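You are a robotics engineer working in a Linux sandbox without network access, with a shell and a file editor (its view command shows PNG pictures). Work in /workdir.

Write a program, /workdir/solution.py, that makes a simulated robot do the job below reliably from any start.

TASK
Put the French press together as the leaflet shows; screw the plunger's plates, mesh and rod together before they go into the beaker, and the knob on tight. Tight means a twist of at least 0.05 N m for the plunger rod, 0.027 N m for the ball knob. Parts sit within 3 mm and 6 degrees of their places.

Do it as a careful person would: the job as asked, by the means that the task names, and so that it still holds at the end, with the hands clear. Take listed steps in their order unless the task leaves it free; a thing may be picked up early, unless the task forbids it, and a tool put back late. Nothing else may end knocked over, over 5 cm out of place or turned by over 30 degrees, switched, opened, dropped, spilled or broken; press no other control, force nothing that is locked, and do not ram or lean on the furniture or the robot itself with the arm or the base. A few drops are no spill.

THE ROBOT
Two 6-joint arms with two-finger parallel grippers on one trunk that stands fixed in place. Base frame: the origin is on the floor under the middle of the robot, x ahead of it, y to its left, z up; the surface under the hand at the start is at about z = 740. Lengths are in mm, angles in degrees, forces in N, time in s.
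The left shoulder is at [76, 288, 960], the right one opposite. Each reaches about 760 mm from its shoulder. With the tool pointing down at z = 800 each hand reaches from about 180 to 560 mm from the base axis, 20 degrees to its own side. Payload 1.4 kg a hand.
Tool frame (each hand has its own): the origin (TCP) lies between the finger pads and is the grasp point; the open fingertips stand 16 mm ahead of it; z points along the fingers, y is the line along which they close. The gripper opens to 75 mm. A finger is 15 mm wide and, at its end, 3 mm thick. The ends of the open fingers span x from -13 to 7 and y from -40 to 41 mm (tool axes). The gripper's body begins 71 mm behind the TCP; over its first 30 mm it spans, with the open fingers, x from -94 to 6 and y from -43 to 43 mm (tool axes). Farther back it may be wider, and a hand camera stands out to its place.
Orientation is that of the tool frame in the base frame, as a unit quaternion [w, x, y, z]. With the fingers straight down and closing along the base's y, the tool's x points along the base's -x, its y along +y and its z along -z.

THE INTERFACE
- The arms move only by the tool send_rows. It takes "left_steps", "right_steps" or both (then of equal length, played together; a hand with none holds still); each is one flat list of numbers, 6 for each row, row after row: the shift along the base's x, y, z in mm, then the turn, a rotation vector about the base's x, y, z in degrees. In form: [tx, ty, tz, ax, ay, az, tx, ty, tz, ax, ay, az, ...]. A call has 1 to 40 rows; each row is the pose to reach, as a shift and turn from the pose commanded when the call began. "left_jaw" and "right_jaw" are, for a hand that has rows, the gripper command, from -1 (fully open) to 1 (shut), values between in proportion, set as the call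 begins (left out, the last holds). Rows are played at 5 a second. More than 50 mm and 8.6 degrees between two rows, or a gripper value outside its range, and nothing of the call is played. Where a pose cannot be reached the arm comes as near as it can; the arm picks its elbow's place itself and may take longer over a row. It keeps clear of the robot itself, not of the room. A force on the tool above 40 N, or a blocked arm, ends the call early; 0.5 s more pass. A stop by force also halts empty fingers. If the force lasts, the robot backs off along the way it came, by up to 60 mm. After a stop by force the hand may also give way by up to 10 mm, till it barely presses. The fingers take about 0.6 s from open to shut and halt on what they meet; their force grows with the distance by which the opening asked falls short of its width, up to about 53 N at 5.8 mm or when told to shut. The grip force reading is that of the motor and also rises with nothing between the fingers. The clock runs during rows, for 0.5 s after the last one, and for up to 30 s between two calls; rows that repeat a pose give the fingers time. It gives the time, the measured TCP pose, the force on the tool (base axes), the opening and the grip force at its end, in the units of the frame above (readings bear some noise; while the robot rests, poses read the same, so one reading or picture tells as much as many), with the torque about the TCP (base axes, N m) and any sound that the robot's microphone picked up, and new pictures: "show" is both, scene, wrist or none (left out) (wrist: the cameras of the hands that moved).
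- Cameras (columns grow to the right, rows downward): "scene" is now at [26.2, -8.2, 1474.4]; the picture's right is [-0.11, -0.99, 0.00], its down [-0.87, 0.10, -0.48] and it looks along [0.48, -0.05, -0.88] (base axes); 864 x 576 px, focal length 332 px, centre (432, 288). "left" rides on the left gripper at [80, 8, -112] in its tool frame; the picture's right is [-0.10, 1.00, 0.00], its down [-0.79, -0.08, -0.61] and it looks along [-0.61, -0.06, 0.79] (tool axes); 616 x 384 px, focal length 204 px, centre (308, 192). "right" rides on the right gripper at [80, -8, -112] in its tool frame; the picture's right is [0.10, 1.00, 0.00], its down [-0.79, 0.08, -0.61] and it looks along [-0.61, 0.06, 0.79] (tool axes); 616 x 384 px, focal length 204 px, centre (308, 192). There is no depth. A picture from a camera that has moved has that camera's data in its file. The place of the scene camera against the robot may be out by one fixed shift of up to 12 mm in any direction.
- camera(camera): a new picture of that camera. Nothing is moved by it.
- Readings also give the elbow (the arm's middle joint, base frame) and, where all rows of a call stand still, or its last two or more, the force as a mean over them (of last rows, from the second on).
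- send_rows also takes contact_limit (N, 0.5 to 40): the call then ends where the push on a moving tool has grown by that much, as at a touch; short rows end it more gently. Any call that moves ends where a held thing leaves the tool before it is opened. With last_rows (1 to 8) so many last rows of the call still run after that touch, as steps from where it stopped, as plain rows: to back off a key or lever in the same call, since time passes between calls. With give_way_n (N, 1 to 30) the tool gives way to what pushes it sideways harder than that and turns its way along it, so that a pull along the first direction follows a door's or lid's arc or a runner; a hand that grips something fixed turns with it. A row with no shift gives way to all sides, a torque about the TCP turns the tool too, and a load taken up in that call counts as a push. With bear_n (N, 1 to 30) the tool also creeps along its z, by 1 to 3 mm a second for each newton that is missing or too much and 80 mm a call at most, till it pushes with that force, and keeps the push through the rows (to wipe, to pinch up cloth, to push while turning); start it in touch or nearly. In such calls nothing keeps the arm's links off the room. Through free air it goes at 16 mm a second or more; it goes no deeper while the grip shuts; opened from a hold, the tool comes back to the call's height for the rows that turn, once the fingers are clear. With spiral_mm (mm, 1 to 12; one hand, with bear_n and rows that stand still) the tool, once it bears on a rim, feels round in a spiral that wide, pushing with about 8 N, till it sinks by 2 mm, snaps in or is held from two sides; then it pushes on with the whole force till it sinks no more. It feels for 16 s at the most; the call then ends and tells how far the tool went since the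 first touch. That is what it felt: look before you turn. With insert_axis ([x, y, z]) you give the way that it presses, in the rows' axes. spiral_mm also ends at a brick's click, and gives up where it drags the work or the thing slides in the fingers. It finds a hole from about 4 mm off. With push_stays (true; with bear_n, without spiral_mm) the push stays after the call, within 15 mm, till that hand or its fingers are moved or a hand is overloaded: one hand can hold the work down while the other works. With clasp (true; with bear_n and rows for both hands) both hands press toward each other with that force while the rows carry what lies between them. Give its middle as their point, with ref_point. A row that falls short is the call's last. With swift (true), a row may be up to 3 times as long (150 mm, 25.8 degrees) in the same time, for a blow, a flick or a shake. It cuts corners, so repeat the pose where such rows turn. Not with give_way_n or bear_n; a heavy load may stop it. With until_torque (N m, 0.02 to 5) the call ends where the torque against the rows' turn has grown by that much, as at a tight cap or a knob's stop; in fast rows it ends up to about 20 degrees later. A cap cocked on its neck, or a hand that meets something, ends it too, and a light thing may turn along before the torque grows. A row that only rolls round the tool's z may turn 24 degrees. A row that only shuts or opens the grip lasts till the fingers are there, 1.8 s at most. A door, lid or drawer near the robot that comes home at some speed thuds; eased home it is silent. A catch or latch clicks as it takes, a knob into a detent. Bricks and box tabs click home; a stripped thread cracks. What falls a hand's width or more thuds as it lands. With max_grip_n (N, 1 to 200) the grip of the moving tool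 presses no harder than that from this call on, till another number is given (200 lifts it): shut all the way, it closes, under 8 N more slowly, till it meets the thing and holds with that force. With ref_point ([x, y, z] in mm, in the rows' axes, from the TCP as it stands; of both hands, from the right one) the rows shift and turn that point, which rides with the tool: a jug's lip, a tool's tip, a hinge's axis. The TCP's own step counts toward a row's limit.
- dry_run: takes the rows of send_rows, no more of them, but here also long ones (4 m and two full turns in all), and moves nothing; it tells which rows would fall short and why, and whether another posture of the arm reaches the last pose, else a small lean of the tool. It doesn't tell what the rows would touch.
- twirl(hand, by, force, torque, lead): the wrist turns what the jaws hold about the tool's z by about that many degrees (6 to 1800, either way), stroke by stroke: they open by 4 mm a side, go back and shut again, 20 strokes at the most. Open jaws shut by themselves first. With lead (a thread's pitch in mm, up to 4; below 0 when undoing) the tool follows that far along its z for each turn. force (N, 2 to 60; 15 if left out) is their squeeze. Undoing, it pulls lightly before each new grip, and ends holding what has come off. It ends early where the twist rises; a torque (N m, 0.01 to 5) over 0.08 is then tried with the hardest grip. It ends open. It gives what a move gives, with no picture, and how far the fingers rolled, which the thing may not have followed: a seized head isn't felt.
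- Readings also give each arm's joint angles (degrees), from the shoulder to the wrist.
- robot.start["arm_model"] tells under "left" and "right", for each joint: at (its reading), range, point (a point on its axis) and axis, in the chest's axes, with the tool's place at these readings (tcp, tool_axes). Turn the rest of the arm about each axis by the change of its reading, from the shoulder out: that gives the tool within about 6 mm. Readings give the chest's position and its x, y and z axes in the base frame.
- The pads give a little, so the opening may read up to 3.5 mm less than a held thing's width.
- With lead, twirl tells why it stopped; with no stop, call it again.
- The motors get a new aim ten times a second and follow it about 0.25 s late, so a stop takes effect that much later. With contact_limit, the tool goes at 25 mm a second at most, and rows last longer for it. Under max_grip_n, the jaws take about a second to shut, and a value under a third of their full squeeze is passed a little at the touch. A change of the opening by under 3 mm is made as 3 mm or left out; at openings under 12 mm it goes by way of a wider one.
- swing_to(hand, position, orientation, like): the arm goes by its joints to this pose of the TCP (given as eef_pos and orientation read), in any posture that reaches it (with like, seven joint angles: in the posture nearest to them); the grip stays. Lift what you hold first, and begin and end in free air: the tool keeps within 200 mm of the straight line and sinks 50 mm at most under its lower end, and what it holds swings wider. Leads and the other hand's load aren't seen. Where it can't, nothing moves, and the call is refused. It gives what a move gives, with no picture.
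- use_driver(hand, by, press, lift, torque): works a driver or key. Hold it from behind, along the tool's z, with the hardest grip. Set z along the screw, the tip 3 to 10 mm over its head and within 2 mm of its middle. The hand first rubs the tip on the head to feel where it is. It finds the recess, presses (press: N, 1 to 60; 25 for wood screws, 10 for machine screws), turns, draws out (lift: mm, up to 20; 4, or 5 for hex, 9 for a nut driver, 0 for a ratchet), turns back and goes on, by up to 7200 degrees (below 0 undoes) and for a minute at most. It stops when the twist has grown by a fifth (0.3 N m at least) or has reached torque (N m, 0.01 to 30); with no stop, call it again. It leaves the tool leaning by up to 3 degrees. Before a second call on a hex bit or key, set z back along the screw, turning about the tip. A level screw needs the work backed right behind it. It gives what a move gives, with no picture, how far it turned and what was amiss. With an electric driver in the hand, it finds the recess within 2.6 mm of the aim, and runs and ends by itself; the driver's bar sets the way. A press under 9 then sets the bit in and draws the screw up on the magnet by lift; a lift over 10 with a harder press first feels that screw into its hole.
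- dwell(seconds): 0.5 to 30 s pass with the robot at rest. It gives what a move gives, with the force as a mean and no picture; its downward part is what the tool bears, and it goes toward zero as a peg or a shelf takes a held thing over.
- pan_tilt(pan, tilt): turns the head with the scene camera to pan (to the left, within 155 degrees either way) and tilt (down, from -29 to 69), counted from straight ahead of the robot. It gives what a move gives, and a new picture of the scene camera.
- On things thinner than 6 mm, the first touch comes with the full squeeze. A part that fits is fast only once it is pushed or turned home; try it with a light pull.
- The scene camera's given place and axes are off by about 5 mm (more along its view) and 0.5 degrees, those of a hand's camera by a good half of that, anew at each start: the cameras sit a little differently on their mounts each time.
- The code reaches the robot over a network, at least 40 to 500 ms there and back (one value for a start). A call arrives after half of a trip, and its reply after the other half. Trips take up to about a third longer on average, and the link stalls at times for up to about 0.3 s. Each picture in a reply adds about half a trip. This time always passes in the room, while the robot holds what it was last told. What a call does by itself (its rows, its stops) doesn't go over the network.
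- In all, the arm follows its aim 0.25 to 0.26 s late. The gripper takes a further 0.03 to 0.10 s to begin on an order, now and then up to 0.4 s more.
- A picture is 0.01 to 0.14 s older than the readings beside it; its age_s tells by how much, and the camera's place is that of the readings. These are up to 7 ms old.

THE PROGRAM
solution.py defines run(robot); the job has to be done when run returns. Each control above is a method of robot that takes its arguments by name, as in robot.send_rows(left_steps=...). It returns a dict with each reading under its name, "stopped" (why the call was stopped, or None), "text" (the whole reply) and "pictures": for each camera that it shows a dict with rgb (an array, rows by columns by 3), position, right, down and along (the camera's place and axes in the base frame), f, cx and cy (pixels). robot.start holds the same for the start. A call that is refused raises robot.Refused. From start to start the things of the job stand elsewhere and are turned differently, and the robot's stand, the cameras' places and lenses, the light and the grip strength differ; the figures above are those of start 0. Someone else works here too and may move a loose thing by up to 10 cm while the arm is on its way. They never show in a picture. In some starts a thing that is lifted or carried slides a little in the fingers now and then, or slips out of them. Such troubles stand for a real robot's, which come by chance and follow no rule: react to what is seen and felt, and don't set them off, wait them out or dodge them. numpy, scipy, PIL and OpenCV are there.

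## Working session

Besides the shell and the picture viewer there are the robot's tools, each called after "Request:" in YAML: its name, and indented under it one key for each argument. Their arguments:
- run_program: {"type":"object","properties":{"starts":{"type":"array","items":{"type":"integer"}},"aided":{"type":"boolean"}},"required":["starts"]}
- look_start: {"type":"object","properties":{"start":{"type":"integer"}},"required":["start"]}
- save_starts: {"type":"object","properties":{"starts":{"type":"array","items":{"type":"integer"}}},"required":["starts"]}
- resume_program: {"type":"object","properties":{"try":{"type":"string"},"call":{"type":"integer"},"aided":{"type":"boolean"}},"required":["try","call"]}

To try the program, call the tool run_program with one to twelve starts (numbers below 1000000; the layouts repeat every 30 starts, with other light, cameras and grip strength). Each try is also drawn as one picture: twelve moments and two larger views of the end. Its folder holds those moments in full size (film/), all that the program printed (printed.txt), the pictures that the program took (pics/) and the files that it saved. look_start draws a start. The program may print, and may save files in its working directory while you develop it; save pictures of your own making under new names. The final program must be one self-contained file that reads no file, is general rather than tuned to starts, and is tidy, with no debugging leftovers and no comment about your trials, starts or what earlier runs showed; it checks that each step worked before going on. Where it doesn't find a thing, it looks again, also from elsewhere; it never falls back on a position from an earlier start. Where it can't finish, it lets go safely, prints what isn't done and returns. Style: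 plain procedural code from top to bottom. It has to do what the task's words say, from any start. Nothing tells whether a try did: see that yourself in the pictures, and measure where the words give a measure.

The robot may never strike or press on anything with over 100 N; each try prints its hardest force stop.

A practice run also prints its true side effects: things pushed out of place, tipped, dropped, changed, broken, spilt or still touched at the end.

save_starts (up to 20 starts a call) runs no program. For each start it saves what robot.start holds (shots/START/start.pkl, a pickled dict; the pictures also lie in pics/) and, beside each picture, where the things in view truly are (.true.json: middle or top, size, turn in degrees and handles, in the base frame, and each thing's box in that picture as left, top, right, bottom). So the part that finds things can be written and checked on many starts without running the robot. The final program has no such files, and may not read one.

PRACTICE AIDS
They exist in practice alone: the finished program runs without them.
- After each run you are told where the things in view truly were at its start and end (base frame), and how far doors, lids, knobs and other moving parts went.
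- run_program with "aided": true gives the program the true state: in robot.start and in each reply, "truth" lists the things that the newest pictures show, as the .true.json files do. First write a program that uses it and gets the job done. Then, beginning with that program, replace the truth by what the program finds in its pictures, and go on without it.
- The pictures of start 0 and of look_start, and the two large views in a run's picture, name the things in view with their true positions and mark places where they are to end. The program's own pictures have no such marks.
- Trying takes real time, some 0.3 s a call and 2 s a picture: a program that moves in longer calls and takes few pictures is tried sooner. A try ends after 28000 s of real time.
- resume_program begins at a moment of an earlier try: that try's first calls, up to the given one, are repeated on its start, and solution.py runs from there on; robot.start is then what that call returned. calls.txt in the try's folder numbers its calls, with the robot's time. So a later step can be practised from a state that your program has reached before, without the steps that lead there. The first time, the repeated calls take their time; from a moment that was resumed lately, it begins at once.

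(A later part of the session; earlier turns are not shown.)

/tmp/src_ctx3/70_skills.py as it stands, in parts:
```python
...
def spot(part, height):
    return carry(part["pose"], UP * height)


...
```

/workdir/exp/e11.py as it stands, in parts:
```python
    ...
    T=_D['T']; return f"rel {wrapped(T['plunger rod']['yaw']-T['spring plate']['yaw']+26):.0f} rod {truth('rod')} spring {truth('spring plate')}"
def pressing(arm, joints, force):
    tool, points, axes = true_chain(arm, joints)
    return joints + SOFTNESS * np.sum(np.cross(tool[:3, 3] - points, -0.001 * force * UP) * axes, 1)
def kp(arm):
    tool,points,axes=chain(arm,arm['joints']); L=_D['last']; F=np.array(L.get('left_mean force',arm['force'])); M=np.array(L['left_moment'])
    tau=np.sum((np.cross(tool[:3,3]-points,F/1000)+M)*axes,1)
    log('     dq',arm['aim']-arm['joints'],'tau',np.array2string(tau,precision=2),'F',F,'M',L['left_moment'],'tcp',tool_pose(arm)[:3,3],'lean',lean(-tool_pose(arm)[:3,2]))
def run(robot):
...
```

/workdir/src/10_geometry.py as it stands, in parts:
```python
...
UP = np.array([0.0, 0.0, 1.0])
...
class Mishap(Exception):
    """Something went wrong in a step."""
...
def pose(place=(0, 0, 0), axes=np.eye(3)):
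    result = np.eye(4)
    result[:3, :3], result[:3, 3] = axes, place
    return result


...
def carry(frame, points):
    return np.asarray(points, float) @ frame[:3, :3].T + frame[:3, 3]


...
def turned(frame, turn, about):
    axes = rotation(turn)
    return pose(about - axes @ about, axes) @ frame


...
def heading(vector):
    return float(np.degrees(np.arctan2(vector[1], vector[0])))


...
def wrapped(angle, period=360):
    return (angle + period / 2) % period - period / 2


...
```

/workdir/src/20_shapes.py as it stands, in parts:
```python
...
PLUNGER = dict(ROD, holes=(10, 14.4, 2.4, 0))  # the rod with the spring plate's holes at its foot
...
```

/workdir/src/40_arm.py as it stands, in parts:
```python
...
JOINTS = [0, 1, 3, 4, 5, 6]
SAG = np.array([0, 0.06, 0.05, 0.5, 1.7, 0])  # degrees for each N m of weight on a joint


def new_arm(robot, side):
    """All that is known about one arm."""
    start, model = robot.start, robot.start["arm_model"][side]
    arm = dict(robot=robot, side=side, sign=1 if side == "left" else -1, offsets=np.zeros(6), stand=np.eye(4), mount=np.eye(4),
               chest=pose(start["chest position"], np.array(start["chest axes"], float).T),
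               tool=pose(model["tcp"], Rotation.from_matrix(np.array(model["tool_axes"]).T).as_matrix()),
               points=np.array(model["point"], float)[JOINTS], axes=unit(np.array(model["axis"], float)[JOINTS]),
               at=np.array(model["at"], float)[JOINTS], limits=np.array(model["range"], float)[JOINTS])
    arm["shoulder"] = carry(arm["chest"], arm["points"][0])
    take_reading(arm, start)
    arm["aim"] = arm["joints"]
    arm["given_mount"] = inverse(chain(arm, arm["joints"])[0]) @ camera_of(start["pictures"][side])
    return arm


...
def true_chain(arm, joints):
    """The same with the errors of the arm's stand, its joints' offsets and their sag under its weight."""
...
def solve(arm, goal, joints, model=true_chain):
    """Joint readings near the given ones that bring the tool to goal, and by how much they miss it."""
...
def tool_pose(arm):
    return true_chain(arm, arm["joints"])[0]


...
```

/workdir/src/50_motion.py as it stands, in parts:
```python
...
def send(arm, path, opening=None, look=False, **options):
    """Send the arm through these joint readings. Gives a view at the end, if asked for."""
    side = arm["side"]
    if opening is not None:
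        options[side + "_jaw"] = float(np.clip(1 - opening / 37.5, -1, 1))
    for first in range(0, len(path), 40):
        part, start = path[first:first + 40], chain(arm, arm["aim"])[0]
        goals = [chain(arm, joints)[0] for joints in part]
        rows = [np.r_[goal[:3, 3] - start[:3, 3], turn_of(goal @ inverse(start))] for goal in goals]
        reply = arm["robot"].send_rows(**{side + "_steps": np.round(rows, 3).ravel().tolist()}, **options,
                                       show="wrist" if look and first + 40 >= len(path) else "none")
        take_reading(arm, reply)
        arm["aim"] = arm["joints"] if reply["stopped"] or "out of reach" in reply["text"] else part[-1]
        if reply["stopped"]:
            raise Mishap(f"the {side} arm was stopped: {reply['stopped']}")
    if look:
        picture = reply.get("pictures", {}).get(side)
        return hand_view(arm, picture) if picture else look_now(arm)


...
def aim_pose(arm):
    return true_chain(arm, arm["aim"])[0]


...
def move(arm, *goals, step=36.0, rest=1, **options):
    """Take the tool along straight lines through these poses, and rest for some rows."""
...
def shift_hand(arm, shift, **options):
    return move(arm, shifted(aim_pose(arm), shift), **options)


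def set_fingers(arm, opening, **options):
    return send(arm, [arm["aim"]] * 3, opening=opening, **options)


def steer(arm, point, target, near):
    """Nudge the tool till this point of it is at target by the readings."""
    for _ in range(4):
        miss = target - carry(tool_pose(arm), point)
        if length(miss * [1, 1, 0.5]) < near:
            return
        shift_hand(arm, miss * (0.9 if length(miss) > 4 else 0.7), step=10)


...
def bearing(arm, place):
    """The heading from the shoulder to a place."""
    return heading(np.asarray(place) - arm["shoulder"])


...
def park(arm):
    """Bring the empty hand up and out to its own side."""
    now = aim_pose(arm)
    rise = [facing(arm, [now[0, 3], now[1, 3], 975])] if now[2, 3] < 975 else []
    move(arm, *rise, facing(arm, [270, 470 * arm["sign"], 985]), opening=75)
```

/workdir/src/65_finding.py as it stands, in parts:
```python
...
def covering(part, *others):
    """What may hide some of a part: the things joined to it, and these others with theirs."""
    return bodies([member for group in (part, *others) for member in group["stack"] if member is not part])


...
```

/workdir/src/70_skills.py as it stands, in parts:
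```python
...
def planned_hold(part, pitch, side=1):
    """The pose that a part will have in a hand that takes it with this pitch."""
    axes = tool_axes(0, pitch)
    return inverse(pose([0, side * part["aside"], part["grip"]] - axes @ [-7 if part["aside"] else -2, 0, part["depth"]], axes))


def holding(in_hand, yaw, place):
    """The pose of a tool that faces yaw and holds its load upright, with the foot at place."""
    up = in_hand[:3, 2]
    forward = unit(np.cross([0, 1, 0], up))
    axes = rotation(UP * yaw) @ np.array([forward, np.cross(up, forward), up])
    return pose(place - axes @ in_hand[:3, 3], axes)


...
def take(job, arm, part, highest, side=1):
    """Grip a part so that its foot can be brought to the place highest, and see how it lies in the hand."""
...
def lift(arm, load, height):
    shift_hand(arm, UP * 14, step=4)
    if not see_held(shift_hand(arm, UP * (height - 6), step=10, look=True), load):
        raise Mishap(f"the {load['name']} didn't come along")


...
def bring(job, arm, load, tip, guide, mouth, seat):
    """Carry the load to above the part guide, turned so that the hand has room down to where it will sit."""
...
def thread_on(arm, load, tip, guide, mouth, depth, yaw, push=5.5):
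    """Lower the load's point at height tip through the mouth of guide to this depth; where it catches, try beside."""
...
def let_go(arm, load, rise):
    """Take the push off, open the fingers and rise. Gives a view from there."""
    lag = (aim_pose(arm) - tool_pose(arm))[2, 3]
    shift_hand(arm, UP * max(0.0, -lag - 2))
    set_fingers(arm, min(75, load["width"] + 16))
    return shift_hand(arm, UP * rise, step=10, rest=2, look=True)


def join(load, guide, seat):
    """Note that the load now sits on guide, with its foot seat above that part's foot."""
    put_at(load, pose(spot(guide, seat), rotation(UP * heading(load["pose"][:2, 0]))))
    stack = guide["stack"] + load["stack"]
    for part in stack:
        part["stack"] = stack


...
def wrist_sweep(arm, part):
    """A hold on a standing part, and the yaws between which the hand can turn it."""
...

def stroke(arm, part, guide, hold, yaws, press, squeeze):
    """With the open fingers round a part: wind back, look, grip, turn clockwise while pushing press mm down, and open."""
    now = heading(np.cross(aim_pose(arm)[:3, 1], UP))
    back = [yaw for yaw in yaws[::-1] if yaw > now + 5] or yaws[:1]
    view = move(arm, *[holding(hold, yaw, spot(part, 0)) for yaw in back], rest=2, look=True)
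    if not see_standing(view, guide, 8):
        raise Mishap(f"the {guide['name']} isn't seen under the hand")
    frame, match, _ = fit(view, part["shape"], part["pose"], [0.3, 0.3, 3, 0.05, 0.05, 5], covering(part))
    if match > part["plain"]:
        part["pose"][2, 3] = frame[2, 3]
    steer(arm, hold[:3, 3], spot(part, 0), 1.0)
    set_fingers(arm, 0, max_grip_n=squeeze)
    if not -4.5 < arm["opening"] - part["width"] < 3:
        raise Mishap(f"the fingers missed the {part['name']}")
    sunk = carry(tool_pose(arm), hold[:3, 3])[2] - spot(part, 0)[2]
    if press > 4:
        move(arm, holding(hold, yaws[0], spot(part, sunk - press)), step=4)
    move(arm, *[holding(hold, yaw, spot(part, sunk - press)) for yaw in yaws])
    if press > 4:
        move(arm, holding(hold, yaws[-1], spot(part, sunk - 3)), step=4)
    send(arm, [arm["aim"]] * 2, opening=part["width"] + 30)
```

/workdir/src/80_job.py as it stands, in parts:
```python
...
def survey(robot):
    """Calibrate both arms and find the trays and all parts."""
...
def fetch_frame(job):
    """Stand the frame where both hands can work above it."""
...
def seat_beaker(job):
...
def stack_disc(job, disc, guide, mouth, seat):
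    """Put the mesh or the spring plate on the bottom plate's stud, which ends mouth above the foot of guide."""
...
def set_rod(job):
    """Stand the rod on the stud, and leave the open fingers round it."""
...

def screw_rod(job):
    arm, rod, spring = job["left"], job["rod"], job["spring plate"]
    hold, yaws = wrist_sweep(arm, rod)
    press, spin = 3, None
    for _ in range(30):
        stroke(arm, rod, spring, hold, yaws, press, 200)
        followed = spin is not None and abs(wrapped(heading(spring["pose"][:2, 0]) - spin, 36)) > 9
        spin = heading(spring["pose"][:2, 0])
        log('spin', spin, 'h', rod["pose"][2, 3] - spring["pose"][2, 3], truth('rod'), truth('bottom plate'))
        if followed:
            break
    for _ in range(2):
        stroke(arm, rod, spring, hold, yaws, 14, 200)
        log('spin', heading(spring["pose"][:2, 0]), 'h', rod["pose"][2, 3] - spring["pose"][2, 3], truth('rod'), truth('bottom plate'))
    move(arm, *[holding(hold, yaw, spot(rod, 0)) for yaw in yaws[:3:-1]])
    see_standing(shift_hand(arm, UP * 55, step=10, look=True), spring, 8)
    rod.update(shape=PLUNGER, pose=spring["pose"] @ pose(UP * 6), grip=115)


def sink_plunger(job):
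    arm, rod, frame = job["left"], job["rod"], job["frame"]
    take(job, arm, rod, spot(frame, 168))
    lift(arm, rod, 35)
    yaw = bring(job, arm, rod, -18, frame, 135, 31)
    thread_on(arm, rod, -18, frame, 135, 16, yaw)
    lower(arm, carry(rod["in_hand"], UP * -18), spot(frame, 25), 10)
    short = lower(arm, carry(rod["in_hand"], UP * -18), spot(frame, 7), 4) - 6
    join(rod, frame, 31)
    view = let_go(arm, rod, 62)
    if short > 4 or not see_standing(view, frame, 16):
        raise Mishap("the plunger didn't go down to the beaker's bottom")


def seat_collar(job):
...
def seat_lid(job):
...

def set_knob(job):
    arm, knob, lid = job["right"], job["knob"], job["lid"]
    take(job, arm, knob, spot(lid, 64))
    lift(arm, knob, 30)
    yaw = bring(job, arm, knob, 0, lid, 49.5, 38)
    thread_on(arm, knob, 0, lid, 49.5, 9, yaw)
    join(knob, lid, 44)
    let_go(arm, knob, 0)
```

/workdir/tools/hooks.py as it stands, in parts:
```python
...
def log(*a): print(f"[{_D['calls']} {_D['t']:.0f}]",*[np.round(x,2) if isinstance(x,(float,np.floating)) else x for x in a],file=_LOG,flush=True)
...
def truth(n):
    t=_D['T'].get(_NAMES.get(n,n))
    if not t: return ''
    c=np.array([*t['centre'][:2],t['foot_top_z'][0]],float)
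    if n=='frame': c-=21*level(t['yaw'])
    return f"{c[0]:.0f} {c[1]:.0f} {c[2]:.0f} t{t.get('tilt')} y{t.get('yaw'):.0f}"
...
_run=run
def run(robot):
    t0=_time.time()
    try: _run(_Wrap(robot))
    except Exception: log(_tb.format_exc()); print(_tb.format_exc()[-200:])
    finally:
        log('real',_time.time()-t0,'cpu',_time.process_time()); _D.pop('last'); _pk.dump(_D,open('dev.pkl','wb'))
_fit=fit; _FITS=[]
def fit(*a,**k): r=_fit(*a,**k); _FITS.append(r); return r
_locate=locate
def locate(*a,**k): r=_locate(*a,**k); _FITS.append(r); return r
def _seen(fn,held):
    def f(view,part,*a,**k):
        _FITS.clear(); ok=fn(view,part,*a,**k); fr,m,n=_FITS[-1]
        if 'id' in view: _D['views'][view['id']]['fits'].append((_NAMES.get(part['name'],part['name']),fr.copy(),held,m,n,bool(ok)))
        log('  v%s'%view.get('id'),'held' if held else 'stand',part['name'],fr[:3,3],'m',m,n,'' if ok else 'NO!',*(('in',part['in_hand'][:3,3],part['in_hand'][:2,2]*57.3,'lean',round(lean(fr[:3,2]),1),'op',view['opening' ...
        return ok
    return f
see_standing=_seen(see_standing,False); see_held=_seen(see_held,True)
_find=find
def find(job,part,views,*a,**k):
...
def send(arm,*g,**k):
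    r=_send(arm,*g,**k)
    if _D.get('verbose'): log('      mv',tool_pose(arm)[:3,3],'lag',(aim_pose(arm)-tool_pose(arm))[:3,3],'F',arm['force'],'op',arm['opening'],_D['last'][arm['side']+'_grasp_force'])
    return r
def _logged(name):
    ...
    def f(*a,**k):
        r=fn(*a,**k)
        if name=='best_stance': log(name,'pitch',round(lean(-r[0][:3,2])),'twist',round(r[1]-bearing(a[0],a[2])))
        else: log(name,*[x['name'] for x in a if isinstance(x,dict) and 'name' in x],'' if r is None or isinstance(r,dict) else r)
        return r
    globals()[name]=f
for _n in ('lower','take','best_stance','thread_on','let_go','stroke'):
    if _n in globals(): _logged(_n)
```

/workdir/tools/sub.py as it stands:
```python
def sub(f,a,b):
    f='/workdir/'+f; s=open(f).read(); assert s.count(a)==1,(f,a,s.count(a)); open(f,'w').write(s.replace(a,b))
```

```bash
cd /workdir; W=200 tools/L 025 | grep -v "torque grew" | head -100
```

```text
[294 667] v0 stand spring plate [364.9 257.7 756.1] m 0.93 71 y 18 | 360 250 756 t0 y-126
[295 671] v1 stand spring plate [364.3 262.3 756.] m 1 74 y 19 | 360 250 756 t0 y-126
[295 671] rel 11 rod 361 250 762 t0 y-141 spring 360 250 756 t0 y-126
[296 675] v2 stand spring plate [365. 262.2 755.7] m 1 72 y 18 | 360 250 756 t0 y-126
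[296 675] rel 11 rod 361 250 762 t0 y-141 spring 360 250 756 t0 y-126
[297 677] v3 stand spring plate [365.2 262.1 755.3] m 0.97 71 y 54 | 360 250 756 t0 y-126
[298 679] dq [-0.3 0.4 -0.3 0.2 -0.3 -0.3] tau [0.04 -0.22 0.18 0.19 -0.12 -0.02] F [-0.8 0. 1.4] M [0.03,0.03,0] tcp [365.7 260.1 788.1] lean 47.71
[299 680] op 12.6 rel 12 rod 362 250 762 t0 y-140 spring 362 250 756 t0 y-126
[299 680] dq [-0.3 0.2 -0.1 0.1 -0.1 -0.3] tau [0.16 -0.08 0.12 0.1 -0.07 -0.04] F [-0.3 -0.3 0.6] M [0,0.01,-0.04] tcp [366.4 260.3 788.] lean 47.88
[300 684] dq [-0.2 1.5 0.3 -0.4 5.9 -0.1] tau [-0.16 -1.97 -1.24 -0.05 -1. 0.] F [1.9 0.2 6.1] M [0.05,-0.07,0.01] tcp [365.6 261.3 786.4] lean 47.33
[300 684] rel 12 rod 362 250 762 t0 y-140 spring 362 251 756 t0 y-126
[301 685] dq [0. 0. 0. 0. 0. 0.] tau [-0.5 -0.23 -0.51 -0.23 0.08 0.07] F [1. 1.3 -0.1] M [0.08,0,0.04] tcp [365.6 259.5 788.3] lean 48.57
[302 687] == 6 0.03 True -0.34 rel 10 rod 362 249 762 t0 y-141 spring 361 249 756 t0 y-125
[303 688] v7 stand spring plate [366.2 261.3 754.9] m 0.97 71 y 55 | 361 249 756 t0 y-125
[306 693] dq [0.1 -0.1 -0.2 -0.1 -0.7 0.1] tau [-0.1 0.58 0.33 -0.01 0.32 -0.] F [-0.6 0.4 -1.9] M [-0.03,0.01,0] tcp [366. 259.6 786.9] lean 47.35
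[307 694] op 12.6 rel 11 rod 363 249 762 t0 y-140 spring 363 249 756 t0 y-125
[307 694] dq [0.1 -0. -0.2 0.1 -0.8 -0.] tau [-0.45 -0.04 -0.44 -0.19 0.02 0.07] F [1.1 1.4 -0.6] M [-0.1,0.02,-0.03] tcp [367.3 260.1 787.3] lean 47.24
[308 698] dq [0. 2.1 1.1 -1.7 9.1 0.3] tau [0.5 -2.57 -0.54 0.5 -1.66 -0.21] F [-0.8 -1.8 10.] M [-0.04,-0.22,0.09] tcp [366. 261.1 785.8] lean 46.24
[308 698] rel 11 rod 363 249 762 t0 y-140 spring 363 250 756 t0 y-125
[309 703] dq [0. 0. 0. 0. 0. 0.] tau [-0.14 -0.15 -0.53 -0.25 -0.21 0.07] F [1.8 0.1 -0.4] M [-0.1,-0.01,0.02] tcp [363.9 258.8 788.4] lean 47.9
[310 704] == 10 0.05 True -14.44 rel 4 rod 358 247 762 t0 y-153 spring 358 247 756 t0 y-131
[311 706] v11 stand spring plate [363.4 259.1 754.5] m 0.95 68 y 86 | 358 247 756 t0 y-131
[315 712] dq [0. 0.1 0.5 -0.4 -1.8 0.7] tau [-0.04 0.41 0.2 -0.02 0.29 -0.01] F [-0.3 0.3 -1.4] M [0.03,0.03,-0.04] tcp [363.9 256.5 787.6] lean 46.21
[316 714] op 12.6 rel 4 rod 359 247 762 t0 y-153 spring 359 248 756 t0 y-131
[316 714] dq [-0. 0.2 0.3 -0.2 -1.9 0.4] tau [-0.44 -0.1 -0.36 -0.19 0.2 0.01] F [0.6 1.4 -0.4] M [0.09,0,-0.03] tcp [363.8 256. 787.7] lean 46.13
[317 717] dq [-0.1 3.1 1.4 -1.4 12.7 -0.2] tau [-0.37 -4.05 -2.05 0.25 -2.34 -0.] F [2.1 0.5 14.1] M [-0.12,-0.13,0.09] tcp [362.1 256.7 785.1] lean 45.3
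[317 717] rel 4 rod 359 247 762 t0 y-153 spring 359 248 756 t0 y-131
[318 722] dq [0. 0. 0. 0. 0. 0.] tau [-0.46 0.25 -0.39 -0.36 0.09 0.1] F [1.4 1.1 -1.8] M [-0.08,0.02,0.04] tcp [362.5 255. 790.5] lean 47.32
[319 724] == 14 0.07 True -15.44 rel -3 rod 357 247 762 t0 y-167 spring 357 247 756 t0 y-138
[320 725] v15 stand spring plate [362.1 258.7 754.1] m 0.97 69 y 114 | 357 247 756 t0 y-138
[322 728] dq [0.4 -0.7 0.4 -0.6 -2.2 1.4] tau [-1.3 0.05 -1.47 -0.86 0.59 0.2] F [3.8 3.7 -3.3] M [0.1,0.04,-0.05] tcp [362.5 257. 786.6] lean 46
[323 730] op 12.6 rel -3 rod 358 247 762 t0 y-167 spring 357 247 756 t0 y-138
[323 730] dq [0.3 -0.7 0.3 -0.6 -2.2 1.1] tau [-0.68 -0.17 -0.6 -0.28 0.15 0.08] F [1.2 2. -0.5] M [0.03,0.01,0.01] tcp [362. 256.4 786.5] lean 46.05
[324 733] dq [0.2 2.3 1.6 -2.1 12.3 1.1] tau [0.18 -3.96 -1.46 0.43 -2.35 -0.27] F [0.3 -0.8 14.5] M [-0.07,-0.33,0.06] tcp [360.7 257.2 784.5] lean 45.04
[324 733] rel -3 rod 358 247 762 t0 y-167 spring 357 247 756 t0 y-138
[325 738] dq [0. 0. 0. 0. 0. 0.] tau [-0.09 -0.17 -0.48 -0.21 -0.14 0.05] F [1.6 0.1 -0.2] M [-0.04,0.01,-0.03] tcp [357.2 254.3 788.1] lean 47.16
[326 740] == 14 0.09 True -15.58 rel -4 rod 351 243 762 t0 y-175 spring 351 244 756 t0 y-145
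[327 742] v19 stand spring plate [356.4 255.2 753.9] m 0.81 55 y 144 | 351 244 756 t0 y-145
[329 745] dq [0.2 0. 1.1 -1.1 -2.7 1.] tau [-0.07 -0.08 -0.43 -0.21 0.06 0.03] F [1.3 0.2 -0.5] M [0.03,0.02,-0.06] tcp [356.8 253.2 785.9] lean 45.43
[330 747] op 12.6 rel -4 rod 351 243 762 t1 y-175 spring 352 244 756 t1 y-145
[330 747] dq [-0.1 0.2 0.9 -1. -2.6 0.9] tau [-0.49 -0.09 -0.42 -0.21 0.25 0.06] F [0.8 1.5 -0.5] M [0.12,0.04,-0.02] tcp [356.6 252. 786.5] lean 45.45
[331 750] dq [-0.1 3.9 2.5 -2.9 16.1 0.4] tau [0.09 -5.2 -1.97 0.73 -3.16 -0.1] F [1.1 -0.7 20.1] M [-0.09,-0.12,0.07] tcp [355. 253.1 784.] lean 44.24
[331 750] rel -5 rod 352 243 762 t0 y-175 spring 352 244 756 t0 y-144
[332 752] dq [0. 0. 0. 0. 0. 0.] tau [-0.33 -0.22 -0.38 -0.14 -0.3 0.03] F [0.8 0.7 0.2] M [-0.24,-0.09,0.07] tcp [353.6 249.5 786.9] lean 46.56
[333 754] == 18 0.09 True -0.48 rel -6 rod 349 240 762 t0 y-176 spring 348 240 756 t0 y-144
[334 755] v23 stand spring plate [353.7 251.7 753.7] m 0.92 60 y -180 | 348 240 756 t0 y-144
[336 758] dq [0.1 0.2 0.3 0.2 -2.4 0.2] tau [0.35 -0.1 0.79 0.43 -0.12 -0.19] F [-2.7 -0.5 2.] M [0.06,-0.04,-0.04] tcp [354.3 248.9 786.3] lean 45.54
[337 760] op 12.6 rel -6 rod 350 240 762 t0 y-176 spring 350 240 756 t0 y-144
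[337 760] dq [0. 0.3 0.2 0.3 -2.4 0.1] tau [-0.38 -0.06 -0.34 -0.17 0.17 0.02] F [0.6 1.3 -0.4] M [0.05,0.01,-0.04] tcp [354.4 248.5 786.6] lean 45.54
[338 763] dq [-0.1 4. 1.8 -1.7 16.1 -0.2] tau [-0.13 -4.96 -2.01 0.51 -3. -0.14] F [1. -0. 18.9] M [-0.11,-0.2,0.08] tcp [352.5 249.7 784.] lean 44.15
[338 763] rel -6 rod 350 240 762 t0 y-176 spring 349 240 756 t0 y-144
[339 765] dq [0. 0. 0. 0. 0. 0.] tau [-0.11 0.26 -0.27 -0.24 0.13 0.04] F [1.1 0.2 -1.8] M [-0.08,-0.02,-0.02] tcp [350.6 245.7 786.8] lean 46.56
[340 766] == 18 0.12 True -0.88 rel -7 rod 345 236 762 t0 y-177 spring 345 236 756 t0 y-144
[340 766] real 100.32 cpu 6.01
```

```bash
cd /workdir
cat > /tmp/p.py <<'E'
exec(open('tools/sub.py').read())
sub('src/40_arm.py','''SAG = np.array([0, 0.06, 0.05, 0.5, 1.7, 0])  # degrees for each N m of weight on a joint
''','''SAG = np.array([0, 0.06, 0.05, 0.5, 1.7, 0])  # degrees that a joint bends unread for each N m
SOFTNESS = np.array([0.72, 0.72, 0.72, 1.43, 5.7, 5.7]) + SAG  # and that it stays behind its aim in all
''')
sub('src/40_arm.py','mount=np.eye(4),\n','mount=np.eye(4), load=None,\n')
sub('src/50_motion.py','''        if reply["stopped"]:
            raise''','''        arm["tight"] = "the torque grew" in (reply["stopped"] or "")
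        if reply["stopped"] and not arm["tight"]:
            raise''')
sub('src/50_motion.py','''def steer(''','''def pressing(arm, joints, force):
    """The aim at which the soft joints stay at these angles and press the tool straight down with this force."""
    tool, points, axes = true_chain(arm, joints)
    return joints + SOFTNESS * np.sum(np.cross(tool[:3, 3] - points, -0.001 * force * UP) * axes, 1)


def steer(''')
s=open('src/70_skills.py').read()
i=s.index('def stroke(')
s=s[:i]+'''def grip_in_place(arm, part, guide, hold, view, width, squeeze):
    """Centre the open fingers on a part that stands on guide, by this view, and shut them."""
    if not see_standing(view, guide, 8):
        raise Mishap(f"the {guide['name']} isn't seen under the hand")
    steer(arm, hold[:3, 3], spot(part, 0), 1.0)
    set_fingers(arm, 0, max_grip_n=squeeze)
    if not -4.5 < arm["opening"] - width < 3:
        raise Mishap(f"the fingers missed the {part['name']}")


def wind_to(arm, part, hold, yaw, **options):
    """Turn the open fingers round a part till the hand faces yaw."""
    now = heading(np.cross(aim_pose(arm)[:3, 1], UP))
    return move(arm, *[holding(hold, angle, spot(part, 0)) for angle in np.linspace(now, yaw, int(abs(yaw - now) / 25) + 2)[1:]], **options)


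def stroke(arm, part, guide, hold, yaws, squeeze):
    """With the open fingers round a part: wind back, see how high it stands, grip, turn clockwise and open."""
    view = wind_to(arm, part, hold, yaws[0], rest=2, look=True)
    grip_in_place(arm, part, guide, hold, view, part["width"], squeeze)
    frame, match, _ = fit(view, part["shape"], part["pose"], [0.3, 0.3, 3, 0.05, 0.05, 5], covering(part))
    sunk = carry(tool_pose(arm), hold[:3, 3])[2] - spot(part, 0)[2]
    move(arm, *[holding(hold, yaw, spot(part, sunk - 3)) for yaw in yaws])
    send(arm, [arm["aim"]] * 2, opening=part["width"] + 30)
    if match > part["plain"]:
        part["pose"][2, 3] = frame[2, 3]


def tighten(arm, part, guide, hold, yaw, width, force, torque):
    """Turn a part a short way while pressing it down, so that friction holds what it is screwed to.

    Tells whether the twist reached torque."""
    grip_in_place(arm, part, guide, hold, wind_to(arm, part, hold, yaw, rest=2, look=True), width, 200)
    path = [arm["aim"]]
    for angle in range(2, 37, 2):
        path.append(solve(arm, turned(aim_pose(arm), -UP * angle, tool_pose(arm)[:3, 3]), path[-1])[0])
    send(arm, [pressing(arm, path[0], force * min(k / 7, 1)) for k in range(1, 10)])
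    send(arm, [pressing(arm, joints, force) for joints in path], until_torque=torque)
    tight = arm["tight"]
    if not tight:
        send(arm, [pressing(arm, path[-1], force * k / 5) for k in range(4, -1, -1)])
    set_fingers(arm, width + 30)
    return tight
'''
open('src/70_skills.py','w').write(s)
s=open('src/80_job.py').read()
i=s.index('def screw_rod('); j=s.index('def sink_plunger(')
s=s[:i]+'''def run_rod_down(job, hold, yaws, least, most):
    """Spin the rod by its shaft for at least so many degrees, till the plates turn along with it."""
    arm, rod, spring = job["left"], job["rod"], job["spring plate"]
    sweep = yaws[0] - yaws[-1]
    for done in np.arange(0, most, sweep):
        spin = heading(spring["pose"][:2, 0])
        stroke(arm, rod, spring, hold, yaws, 200)
        if done > least and abs(wrapped(heading(spring["pose"][:2, 0]) - spin, 36)) > 9:
            return


def screw_rod(job):
    """Run the rod down, then tighten it by its nut, with the hand leaning so that the shaft passes the palm."""
    arm, rod, spring = job["left"], job["rod"], job["spring plate"]
    by_nut = planned_hold(dict(rod, grip=25), -48)
    for least, most in [(5.3 * 360, 7.2 * 360), (0, 720), (0, 720)]:
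        by_shaft, yaws = wrist_sweep(arm, rod)
        run_rod_down(job, by_shaft, yaws, least, most)
        rod["pose"][2, 3] = spot(spring, 6)[2]
        yaw = bearing(arm, spot(rod, 0)) + 112
        wind_to(arm, rod, by_shaft, yaws[0], opening=44)
        see_standing(move(arm, holding(by_nut, yaw, spot(rod, 100)), look=True), spring, 8)
        see_standing(move(arm, holding(by_nut, yaw, spot(rod, 25)), step=10, look=True), spring, 8)
        tight = [tighten(arm, rod, spring, by_nut, yaw, 14, force, torque) for force, torque in [(15, 0.07), (18, 0.085)]]
        move(arm, holding(by_nut, yaw, spot(rod, 100)), holding(by_shaft, yaws[0], spot(rod, 0)), step=12)
        if all(tight):
            wind_to(arm, rod, by_shaft, yaws[4])
            see_standing(shift_hand(arm, UP * 55, step=10, look=True), spring, 16)
            rod.update(shape=PLUNGER, pose=spring["pose"] @ pose(UP * 6), grip=115)
            return
    raise Mishap("the rod doesn't get tight")


'''+s[j:]
i=s.index('def set_knob(')
s=s[:i]+'''def set_knob(job):
    """Stand the knob on the rod's tip, and leave the open fingers round it."""
    arm, knob, lid = job["right"], job["knob"], job["lid"]
    take(job, arm, knob, spot(lid, 64))
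    lift(arm, knob, 30)
    yaw = bring(job, arm, knob, 0, lid, 49.5, 40)
    thread_on(arm, knob, 0, lid, 49.5, 4, yaw, push=2.5)
    join(knob, lid, 46)
    let_go(arm, knob, 0)


def screw_knob(job):
    arm, knob, lid = job["right"], job["knob"], job["lid"]
    hold, yaws = wrist_sweep(arm, knob)
    for turns in (6.2, 1, 1, 1):
        for _ in np.arange(0, 360 * turns, yaws[0] - yaws[-1]):
            stroke(arm, knob, lid, hold, yaws, 15)
        if all([tighten(arm, knob, lid, hold, yaws[4] + 18, knob["width"], force, torque) for force, torque in [(14, 0.04), (17, 0.05)]]):
            shift_hand(arm, UP * 35, step=10, look=True)
            return
    raise Mishap("the knob doesn't get tight")
'''
open('src/80_job.py','w').write(s)
open('src/90_run.py','w').write('''

def run(robot):
    job = survey(robot)
    fetch_frame(job)
    seat_beaker(job)
    park(job["right"])
    stack_disc(job, job["mesh"], job["bottom plate"], 30, 10)
    stack_disc(job, job["spring plate"], job["mesh"], 20, 2)
    set_rod(job)
    screw_rod(job)
    sink_plunger(job)
    park(job["left"])
    seat_collar(job)
    seat_lid(job)
    set_knob(job)
    screw_knob(job)
    park(job["right"])
''')
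sub('tools/hooks.py',"for _n in ('lower','take','best_stance','thread_on','let_go','stroke'):","""def rels():
    T=_D['T']; y=lambda n:T.get(n,{}).get('yaw',0)
    return f"r-s {wrapped(y('plunger rod')-y('spring plate')):.0f} k-r {wrapped(y('ball knob')-y('plunger rod')):.0f} | {truth('rod')} | {truth('knob')}"
for _n in ('lower','take','best_stance','thread_on','let_go','stroke','tighten','fetch_frame','seat_beaker','stack_disc','set_rod','screw_rod','sink_plunger','seat_collar','seat_lid','set_knob','screw_knob'):""")
sub('tools/hooks.py',"""        else: log(name,*[x['name'] for x in a if isinstance(x,dict) and 'name' in x],'' if r is None or isinstance(r,dict) else r)""","""        else: log(name.upper() if 'parts' in a[0] and name!='take' else name,*[x['name'] for x in a if isinstance(x,dict) and 'name' in x],'' if r is None or isinstance(r,dict) else r,rels() if name in ('stroke','tighten','screw_rod','screw_knob') else '')""")
E
python3 /tmp/p.py; grep -n "def thread_on" -A16 src/70_skills.py | grep -n early; python3 tools/build.py tools/hooks.py
```

```text
7:115-        early = lower(arm, carry(load["in_hand"], UP * tip), spot(guide, mouth - depth) + beside, 2.5, push) - depth
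8:116-        if early < -min(depth - 1.5, 5):
10:118-        if abs(early) > 1:
12:120-            load["in_hand"] = shifted(load["in_hand"], sight * np.clip(early, -4, 4) / abs(sight @ load["in_hand"][:3, 2]))
```

Request:
run_program:
  starts: [0,11,12,22,5,18]
  aided: true

```text
start 0: the program ran to its end; ended at 270 s after 133 calls; force stops 0; side effects: press spiral is still touched; picture: runs/026_start0/film.png
truly, at the start (base frame, mm): copper frame middle [453.0, -30.0, 789.0], turned 11.0 degrees; glass beaker middle [469.0, -290.0, 806.0], turned -84.0 degrees; bottom plate middle [330.0, 288.0, 759.0], turned -91.0 degrees; mesh disc middle [420.0, 286.0, 757.0], turned -91.0 degrees; spring plate middle [418.0, 196.0, 759.0], turned -91.0 degrees; strainer collar middle [459.0, -194.0, 756.0], turned -84.0 degrees; copper lid middle [374.0, -300.0, 757.0], turned -84.0 degrees; plunger rod middle [328.0, 199.0, 821.0], turned -91.0 degrees; ball knob middle [363.0, -205.0, 757.0], turned -84.0 degrees; teal tray middle [416.0, -247.0, 747.0], turned -84.0 degrees; blue tray middle [374.0, 242.0, 752.0], turned -91.0 degrees
truly, at the end (base frame, mm): copper frame middle [318.0, -13.0, 789.0], turned 23.0 degrees; glass beaker middle [298.0, -22.0, 812.0], turned -36.0 degrees; bottom plate middle [330.0, 289.0, 759.0], turned -91.0 degrees; mesh disc middle [330.0, 289.0, 755.0], turned -126.0 degrees; spring plate middle [330.0, 290.0, 781.0], turned -63.0 degrees; strainer collar middle [459.0, -194.0, 756.0], turned -84.0 degrees; copper lid middle [374.0, -300.0, 757.0], turned -84.0 degrees; plunger rod middle [328.0, 199.0, 821.0], turned -91.0 degrees; ball knob middle [363.0, -205.0, 757.0], turned -84.0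 degrees; blue tray middle [374.0, 242.0, 752.0], turned -91.0 degrees; red napkin middle [361.0, -576.0, 756.0], its own corners [[326.0, -549.0, 741.0], [373.0, -497.0, 752.0], [459.0, -544.0, 766.0], [299.0, -671.0, 741.0]], 32% lying open; teal tray middle [416.0, -247.0, 747.0], turned -84.0 degrees
^^^^^^^^^^^^^^^^^^^^^^^^^^^^^^^^^^^^
  File "solution.py", line 916, in align
    raise Mishap(f"the {load['name']} isn't seen in the hand")
<run_path>.Mishap: the spring plate isn't seen in the hand

start 11: the program ran to its end; ended at 201 s after 73 calls; force stops 0; side effects: none; picture: runs/026_start11/film.png
truly, at the start (base frame, mm): copper frame middle [606.0, -9.0, 789.0], turned -118.0 degrees; glass beaker middle [598.0, -303.0, 806.0], turned -90.0 degrees; bottom plate middle [492.0, 289.0, 759.0], turned -88.0 degrees; mesh disc middle [582.0, 291.0, 757.0], turned -88.0 degrees; spring plate middle [585.0, 201.0, 759.0], turned -88.0 degrees; strainer collar middle [598.0, -207.0, 756.0], turned -90.0 degrees; copper lid middle [502.0, -303.0, 757.0], turned -90.0 degrees; plunger rod middle [495.0, 199.0, 821.0], turned -88.0 degrees; ball knob middle [502.0, -207.0, 757.0], turned -90.0 degrees; red napkin middle [511.0, -576.0, 756.0], its own corners [[476.0, -549.0, 741.0], [523.0, -497.0, 752.0], [609.0, -544.0, 766.0], [449.0, -671.0, 741.0]], 32% lying open; teal tray middle [550.0, -255.0, 747.0], turned -90.0 degrees; blue tray middle [538.0, 245.0, 752.0], turned -88.0 degrees
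truly, at the end (base frame, mm): copper frame middle [366.0, -27.0, 789.0], turned -148.0 degrees; glass beaker middle [384.0, -16.0, 812.0], turned -48.0 degrees; bottom plate middle [492.0, 289.0, 759.0], turned -88.0 degrees; mesh disc middle [582.0, 291.0, 757.0], turned -88.0 degrees; spring plate middle [585.0, 201.0, 759.0], turned -88.0 degrees; strainer collar middle [598.0, -207.0, 756.0], turned -90.0 degrees; copper lid middle [502.0, -303.0, 757.0], turned -90.0 degrees; plunger rod middle [495.0, 199.0, 821.0], turned -88.0 degrees; ball knob middle [502.0, -207.0, 757.0], turned -90.0 degrees; teal tray middle [550.0, -255.0, 747.0], turned -90.0 degrees; blue tray middle [538.0, 245.0, 752.0], turned -88.0 degrees; leaflet middle [792.0, 24.0, 873.0], turned -90.0 degrees
ne 1335, in f
    r=fn(*a,**k)
  File "solution.py", line 1113, in seat_beaker
    raise Mishap("the beaker didn't go down into the frame")
<run_path>.Mishap: the beaker didn't go down into the frame

start 12: the program ran to its end; ended at 695 s after 324 calls; force stops 0; side effects: none; picture: runs/026_start12/film.png
truly, at the start (base frame, mm): copper frame middle [477.0, -176.0, 789.0], turned -55.0 degrees; glass beaker middle [442.0, -436.0, 806.0], turned -89.0 degrees; bottom plate middle [405.0, 140.0, 759.0], turned -90.0 degrees; mesh disc middle [495.0, 140.0, 757.0], turned -90.0 degrees; spring plate middle [495.0, 50.0, 759.0], turned -90.0 degrees; strainer collar middle [440.0, -340.0, 756.0], turned -89.0 degrees; copper lid middle [346.0, -438.0, 757.0], turned -89.0 degrees; plunger rod middle [405.0, 50.0, 821.0], turned -90.0 degrees; ball knob middle [344.0, -342.0, 757.0], turned -89.0 degrees; teal tray middle [393.0, -389.0, 747.0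], turned -89.0 degrees; blue tray middle [450.0, 95.0, 752.0], turned -90.0 degrees
truly, at the end (base frame, mm): copper frame middle [313.0, -43.0, 789.0], turned -36.0 degrees; glass beaker middle [296.0, -32.0, 812.0], turned -21.0 degrees; mesh disc middle [297.0, -32.0, 765.0], turned -164.0 degrees; spring plate middle [297.0, -32.0, 769.0], turned -169.0 degrees; strainer collar middle [440.0, -340.0, 756.0], turned -89.0 degrees; copper lid middle [346.0, -438.0, 757.0], turned -89.0 degrees; plunger rod middle [296.0, -33.0, 849.0], turned 166.0 degrees; ball knob middle [344.0, -342.0, 757.0], turned -89.0 degrees; blue tray middle [450.0, 95.0, 752.0], turned -90.0 degrees; teal tray middle [393.0, -389.0, 747.0], turned -89.0 degrees; red napkin middle [411.0, -726.0, 756.0], its own corners [[376.0, -699.0, 741.0], [423.0, -647.0, 752.0], [509.0, -695.0, 766.0], [349.0, -822.0, 741.0]], 32% lying open
=fn(*a,**k)
  File "solution.py", line 1183, in sink_plunger
    raise Mishap("the plunger didn't go down to the beaker's bottom")
<run_path>.Mishap: the plunger didn't go down to the beaker's bottom

start 22: the program ran to its end; ended at 875 s after 386 calls; force stops 0; side effects: none; picture: runs/026_start22/film.png
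truly, at the start (base frame, mm): copper frame middle [384.0, -141.0, 789.0], turned 159.0 degrees; glass beaker middle [426.0, -401.0, 806.0], turned -83.0 degrees; bottom plate middle [355.0, 190.0, 759.0], turned -90.0 degrees; mesh disc middle [445.0, 190.0, 757.0], turned -90.0 degrees; spring plate middle [445.0, 100.0, 759.0], turned -90.0 degrees; strainer collar middle [414.0, -305.0, 756.0], turned -83.0 degrees; copper lid middle [330.0, -412.0, 757.0], turned -83.0 degrees; plunger rod middle [355.0, 100.0, 821.0], turned -90.0 degrees; ball knob middle [319.0, -317.0, 757.0], turned -83.0 degrees; teal tray middle [372.0, -359.0, 747.0], turned -83.0 degrees; blue tray middle [400.0, 145.0, 752.0], turned -90.0 degrees
truly, at the end (base frame, mm): copper frame middle [283.0, -24.0, 789.0], turned -175.0 degrees; glass beaker middle [304.0, -23.0, 812.0], turned -18.0 degrees; mesh disc middle [305.0, -23.0, 765.0], turned 120.0 degrees; spring plate middle [304.0, -22.0, 769.0], turned 86.0 degrees; strainer collar middle [414.0, -305.0, 756.0], turned -83.0 degrees; copper lid middle [330.0, -412.0, 757.0], turned -83.0 degrees; plunger rod middle [305.0, -23.0, 849.0], turned 75.0 degrees; ball knob middle [319.0, -317.0, 757.0], turned -83.0 degrees; teal tray middle [372.0, -359.0, 747.0], turned -83.0 degrees; blue tray middle [399.0, 146.0, 752.0], turned -90.0 degrees; red napkin middle [361.0, -676.0, 756.0], its own corners [[326.0, -649.0, 741.0], [373.0, -597.0, 752.0], [459.0, -645.0, 766.0], [299.0, -772.0, 741.0]], 32% lying open

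  File "solution.py", line 1335, in f
    r=fn(*a,**k)
  File "solution.py", line 902, in take
    raise Mishap(f"the {part['name']} can't be gripped")
<run_path>.Mishap: the collar can't be gripped

start 5: the program ran to its end; ended at 366 s after 175 calls; force stops 0; side effects: none; picture: runs/026_start5/film.png
truly, at the start (base frame, mm): copper frame middle [497.0, -15.0, 789.0], turned 102.0 degrees; glass beaker middle [469.0, -375.0, 806.0], turned -126.0 degrees; bottom plate middle [405.0, 240.0, 759.0], turned -90.0 degrees; mesh disc middle [495.0, 240.0, 757.0], turned -90.0 degrees; spring plate middle [495.0, 150.0, 759.0], turned -90.0 degrees; strainer collar middle [525.0, -297.0, 756.0], turned -126.0 degrees; copper lid middle [391.0, -319.0, 757.0], turned -126.0 degrees; plunger rod middle [405.0, 150.0, 821.0], turned -90.0 degrees; ball knob middle [447.0, -241.0, 757.0], turned -126.0 degrees; teal tray middle [458.0, -308.0, 747.0], turned -126.0 degrees; blue tray middle [450.0, 195.0, 752.0], turned -90.0 degrees
truly, at the end (base frame, mm): copper frame middle [296.0, -11.0, 789.0], turned 115.0 degrees; glass beaker middle [305.0, -29.0, 812.0], turned -67.0 degrees; bottom plate middle [404.0, 240.0, 759.0], turned -90.0 degrees; mesh disc middle [403.0, 239.0, 755.0], turned -120.0 degrees; spring plate middle [404.0, 240.0, 759.0], turned -66.0 degrees; strainer collar middle [525.0, -297.0, 756.0], turned -126.0 degrees; copper lid middle [391.0, -319.0, 757.0], turned -126.0 degrees; plunger rod middle [298.0, 262.0, 753.0], turned -105.0 degrees; ball knob middle [447.0, -241.0, 757.0], turned -126.0 degrees; blue tray middle [450.0, 195.0, 752.0], turned -90.0 degrees; red napkin middle [411.0, -626.0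, 756.0], its own corners [[376.0, -599.0, 741.0], [423.0, -547.0, 752.0], [509.0, -595.0, 766.0], [349.0, -722.0, 741.0]], 32% lying open; teal tray middle [458.0, -308.0, 747.0], turned -126.0 degrees
^^^^^^^^^^^^^^^^^^^^^^^^^^^^^^^^^^^^^^^^^^^^^
  File "solution.py", line 992, in grip_in_place
    raise Mishap(f"the fingers missed the {part['name']}")
<run_path>.Mishap: the fingers missed the rod

start 18: the program ran to its end; ended at 319 s after 142 calls; force stops 0; side effects: press spiral is still touched; picture: runs/026_start18/film.png
truly, at the start (base frame, mm): copper frame middle [521.0, -35.0, 789.0], turned -149.0 degrees; glass beaker middle [491.0, -360.0, 806.0], turned -97.0 degrees; bottom plate middle [405.0, 240.0, 759.0], turned -90.0 degrees; mesh disc middle [495.0, 240.0, 757.0], turned -90.0 degrees; spring plate middle [495.0, 150.0, 759.0], turned -90.0 degrees; strainer collar middle [502.0, -265.0, 756.0], turned -97.0 degrees; copper lid middle [395.0, -349.0, 757.0], turned -97.0 degrees; plunger rod middle [405.0, 150.0, 821.0], turned -90.0 degrees; ball knob middle [406.0, -253.0, 757.0], turned -97.0 degrees; red napkin middle [411.0, -626.0, 756.0], its own corners [[376.0, -599.0, 741.0], [423.0, -547.0, 752.0], [509.0, -594.0, 766.0], [349.0, -721.0, 741.0]], 32% lying open; teal tray middle [448.0, -307.0, 747.0], turned -97.0 degrees; blue tray middle [450.0, 195.0, 752.0], turned -90.0 degrees
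truly, at the end (base frame, mm): copper frame middle [279.0, -43.0, 789.0], turned -136.0 degrees; glass beaker middle [295.0, -28.0, 812.0], turned -36.0 degrees; bottom plate middle [405.0, 240.0, 759.0], turned -90.0 degrees; mesh disc middle [383.0, 240.0, 760.0], turned -111.0 degrees; spring plate middle [404.0, 241.0, 789.0], turned -66.0 degrees; strainer collar middle [502.0, -265.0, 756.0], turned -97.0 degrees; copper lid middle [395.0, -349.0, 757.0], turned -97.0 degrees; plunger rod middle [405.0, 150.0, 821.0], turned -90.0 degrees; ball knob middle [406.0, -253.0, 757.0], turned -97.0 degrees; blue tray middle [450.0, 195.0, 752.0], turned -90.0 degrees; red napkin middle [411.0, -626.0, 756.0], its own corners [[376.0, -599.0, 741.0], [423.0, -547.0, 752.0], [509.0, -594.0, 766.0], [349.0, -721.0, 741.0]], 32% lying open; teal tray middle [448.0, -307.0, 747.0], turned -97.0 degrees; leaflet middle [755.0, -37.0, 873.0], turned -90.0 degrees
^^^^^^^^^^^^^^^^^^^^^^^^^^^^^^^^^^^^
  File "solution.py", line 916, in align
    raise Mishap(f"the {load['name']} isn't seen in the hand")
<run_path>.Mishap: the spring plate isn't seen in the hand
```

```bash
cd /workdir; for r in runs/026*; do echo $r; tail -3 $r/log.txt | cut -c1-200; done
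```

```text
runs/026_start0
<run_path>.Mishap: the spring plate isn't seen in the hand

[133 270] real 372.77 cpu 78.57
runs/026_start11
<run_path>.Mishap: the beaker didn't go down into the frame

[73 200] real 269.54 cpu 66.52
runs/026_start12
<run_path>.Mishap: the plunger didn't go down to the beaker's bottom

[324 695] real 717.42 cpu 95.75
runs/026_start18
<run_path>.Mishap: the spring plate isn't seen in the hand

[142 319] real 404.84 cpu 90.64
runs/026_start22
<run_path>.Mishap: the collar can't be gripped

[386 875] real 899.01 cpu 113.91
runs/026_start5
<run_path>.Mishap: the fingers missed the rod

[175 366] real 423.82 cpu 77.17
```

```bash
cd /workdir; W=170 tools/L 026_start0 | sed -n '/STACK_DISC/,$p' | grep -v "^ \|\^\^" | head -40; echo; W=170 tools/L 026_start18 | sed -n '/SEAT_BEAKER/,$p' | grep -v "^ \|\^\^" | head -60
```

```text
[118 246] STACK_DISC mesh bottom plate 
[118 246] best_stance pitch 0 twist -15
[119 250] v51 stand spring plate [415.8 188.5 756.] m 0.88 89 y 52 | 418 196 756 t0 y-91
[120 252] v52 stand spring plate [415.2 188.6 755.9] m 0.83 91 y 53 | 418 196 756 t0 y-91
[122 254] v53 stand spring plate [415.1 188.8 755.9] m 0.87 92 y 88 | 418 196 756 t0 y-91
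[123 256] v54 held spring plate [416.1 189.3 754.3] m 0.74 92 in [-2.4 -0. 12.4] [-0.5 -0.] lean 0.3 op 50.6 | 418 197 756 t0 y-91
[123 256] take spring plate 
[125 260] v55 held spring plate [413.6 189.9 792.] m 0.66 92 in [-2.4 -0. 12.5] [-0.4 -0.] lean 1 op 50.6 | 416 197 793 t1 y-91
[125 260] best_stance pitch 0 twist 0
[126 262] v56 held spring plate [357.6 278.4 781.2] m 0.23 91 NO! in [-2.4 -0. 12.5] [-0.4 -0.] lean 0.3 op 50.6 | 359 284 799 t0 y-64
[126 262] v56 stand mesh [327.9 283.1 754.1] m 0.73 83 y -30 | 330 289 754 t0 y-126
[128 265] v57 held spring plate [327.9 282. 766.7] m 0.24 91 in [-2.4 -0. 12.5] [-0.3 -0.1] lean 0.5 op 50.6 | 330 288 783 t1 y-63
[128 265] v57 stand mesh [328.4 283.5 754.1] m 0.76 43 y -30 | 330 289 754 t0 y-126
[133 270] v58 held spring plate [327.8 283.2 762.] m 0.25 87 NO! in [-2.4 -0. 12.5] [-0.3 -0.1] lean 0.1 op 50.6 | 330 290 778 t0 y-63
[133 270] Traceback (most recent call last):
<run_path>.Mishap: the spring plate isn't seen in the hand

[133 270] real 372.77 cpu 78.57

[102 250] SEAT_BEAKER 
[103 255] best_stance pitch 0 twist 30
[104 259] v47 stand mesh [495.7 241.1 756.] m 0.7 75 y 0 | 495 240 756 t0 y-90
[105 261] v48 stand mesh [494.6 240. 755.8] m 0.69 94 y 0 | 495 240 756 t0 y-90
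[107 263] v49 stand mesh [497. 241.2 755.4] m 0.67 103 y 0 | 495 240 756 t0 y-90
[108 266] v50 held mesh [500.6 242. 752.6] m 0.49 80 in [-7.7 -0.1 10.1] [-0.3 -0.2] lean 0.2 op 49.1 | 495 240 756 t0 y-90
[108 266] take mesh 
[110 269] v51 held mesh [495.7 242.1 772.7] m 0.12 77 in [-7.7 -0.1 9.3] [0. -0.1] lean 0.9 op 49.1 | 492 240 792 t1 y-90
[110 269] best_stance pitch 0 twist 0
[111 272] v52 held mesh [433.5 236. 797.4] m 0.8 80 in [-7.7 -0.1 9.3] [0.3 -0.2] lean 0.3 op 49.1 | 429 236 800 t1 y-121
[111 272] v52 stand bottom plate [404.3 240.5 744.9] m 0.81 173 y 30 | 405 240 744 t0 y-90
[113 274] v53 held mesh [403.9 240.9 781.3] m 0.83 80 in [-7.7 -0.1 9.4] [0.5 -0.2] lean 0.1 op 49.1 | 400 241 784 t1 y-122
[113 274] v53 stand bottom plate [404.9 240.4 744.9] m 0.52 77 NO! y 86 | 405 240 744 t0 y-90
[118 280] v54 held mesh [404.9 240.5 779.5] m 0.82 80 in [-7.7 -0.1 9.4] [0.6 -0.2] lean 0.5 op 49.1 | 401 241 782 t0 y-122
[118 280] v54 stand bottom plate [404.5 240.6 744.9] m 0.54 81 NO! y 30 | 405 240 744 t0 y-90
[125 290] lower 6.95 
[125 290] thread_on mesh bottom plate 
[128 295] let_go mesh 
[128 295] v55 stand mesh [407.8 238.8 754.9] m 0.59 67 y -32 | 401 240 749 t42 y-112
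[128 295] STACK_DISC mesh bottom plate 
[128 295] best_stance pitch 0 twist -15
[129 299] v56 stand spring plate [496. 151.8 756.3] m 0.84 88 y 90 | 495 150 756 t0 y-90
[130 301] v57 stand spring plate [496. 152.7 756.5] m 0.76 91 y 91 | 495 150 756 t0 y-90
[136 307] v58 stand spring plate [496.2 152.5 756.7] m 0.6 92 y 90 | 495 150 756 t0 y-90
[137 310] v59 held spring plate [496.8 152.4 755.3] m 0.44 92 in [-4.2 -0.1 13.] [-0.2 0.1] lean 0.4 op 50.4 | 495 151 756 t1 y-90
[137 310] take spring plate 
[139 314] v60 held spring plate [496.3 153.2 777.4] m 0.19 91 in [-4.2 -0.1 13.8] [-0.2 0.2] lean 0.8 op 50.4 | 494 152 795 t1 y-90
[139 314] best_stance pitch 0 twist 0
[140 317] v61 held spring plate [440. 235.8 780.5] m 0.24 91 NO! in [-4.2 -0.1 13.8] [-0.2 0.2] lean 0.4 op 50.4 | 438 234 798 t1 y-66
[140 317] v61 stand mesh [407. 241.2 755.2] m 0.58 84 y -32 | 402 240 749 t42 y-112
[142 319] v62 held spring plate [406.3 242.2 767.6] m 0.17 89 NO! in [-4.2 -0.1 13.8] [-0.2 0.2] lean 0.4 op 50.4 | 404 241 785 t1 y-66
[142 319] Traceback (most recent call last):
<run_path>.Mishap: the spring plate isn't seen in the hand

[142 319] real 404.84 cpu 90.64
```

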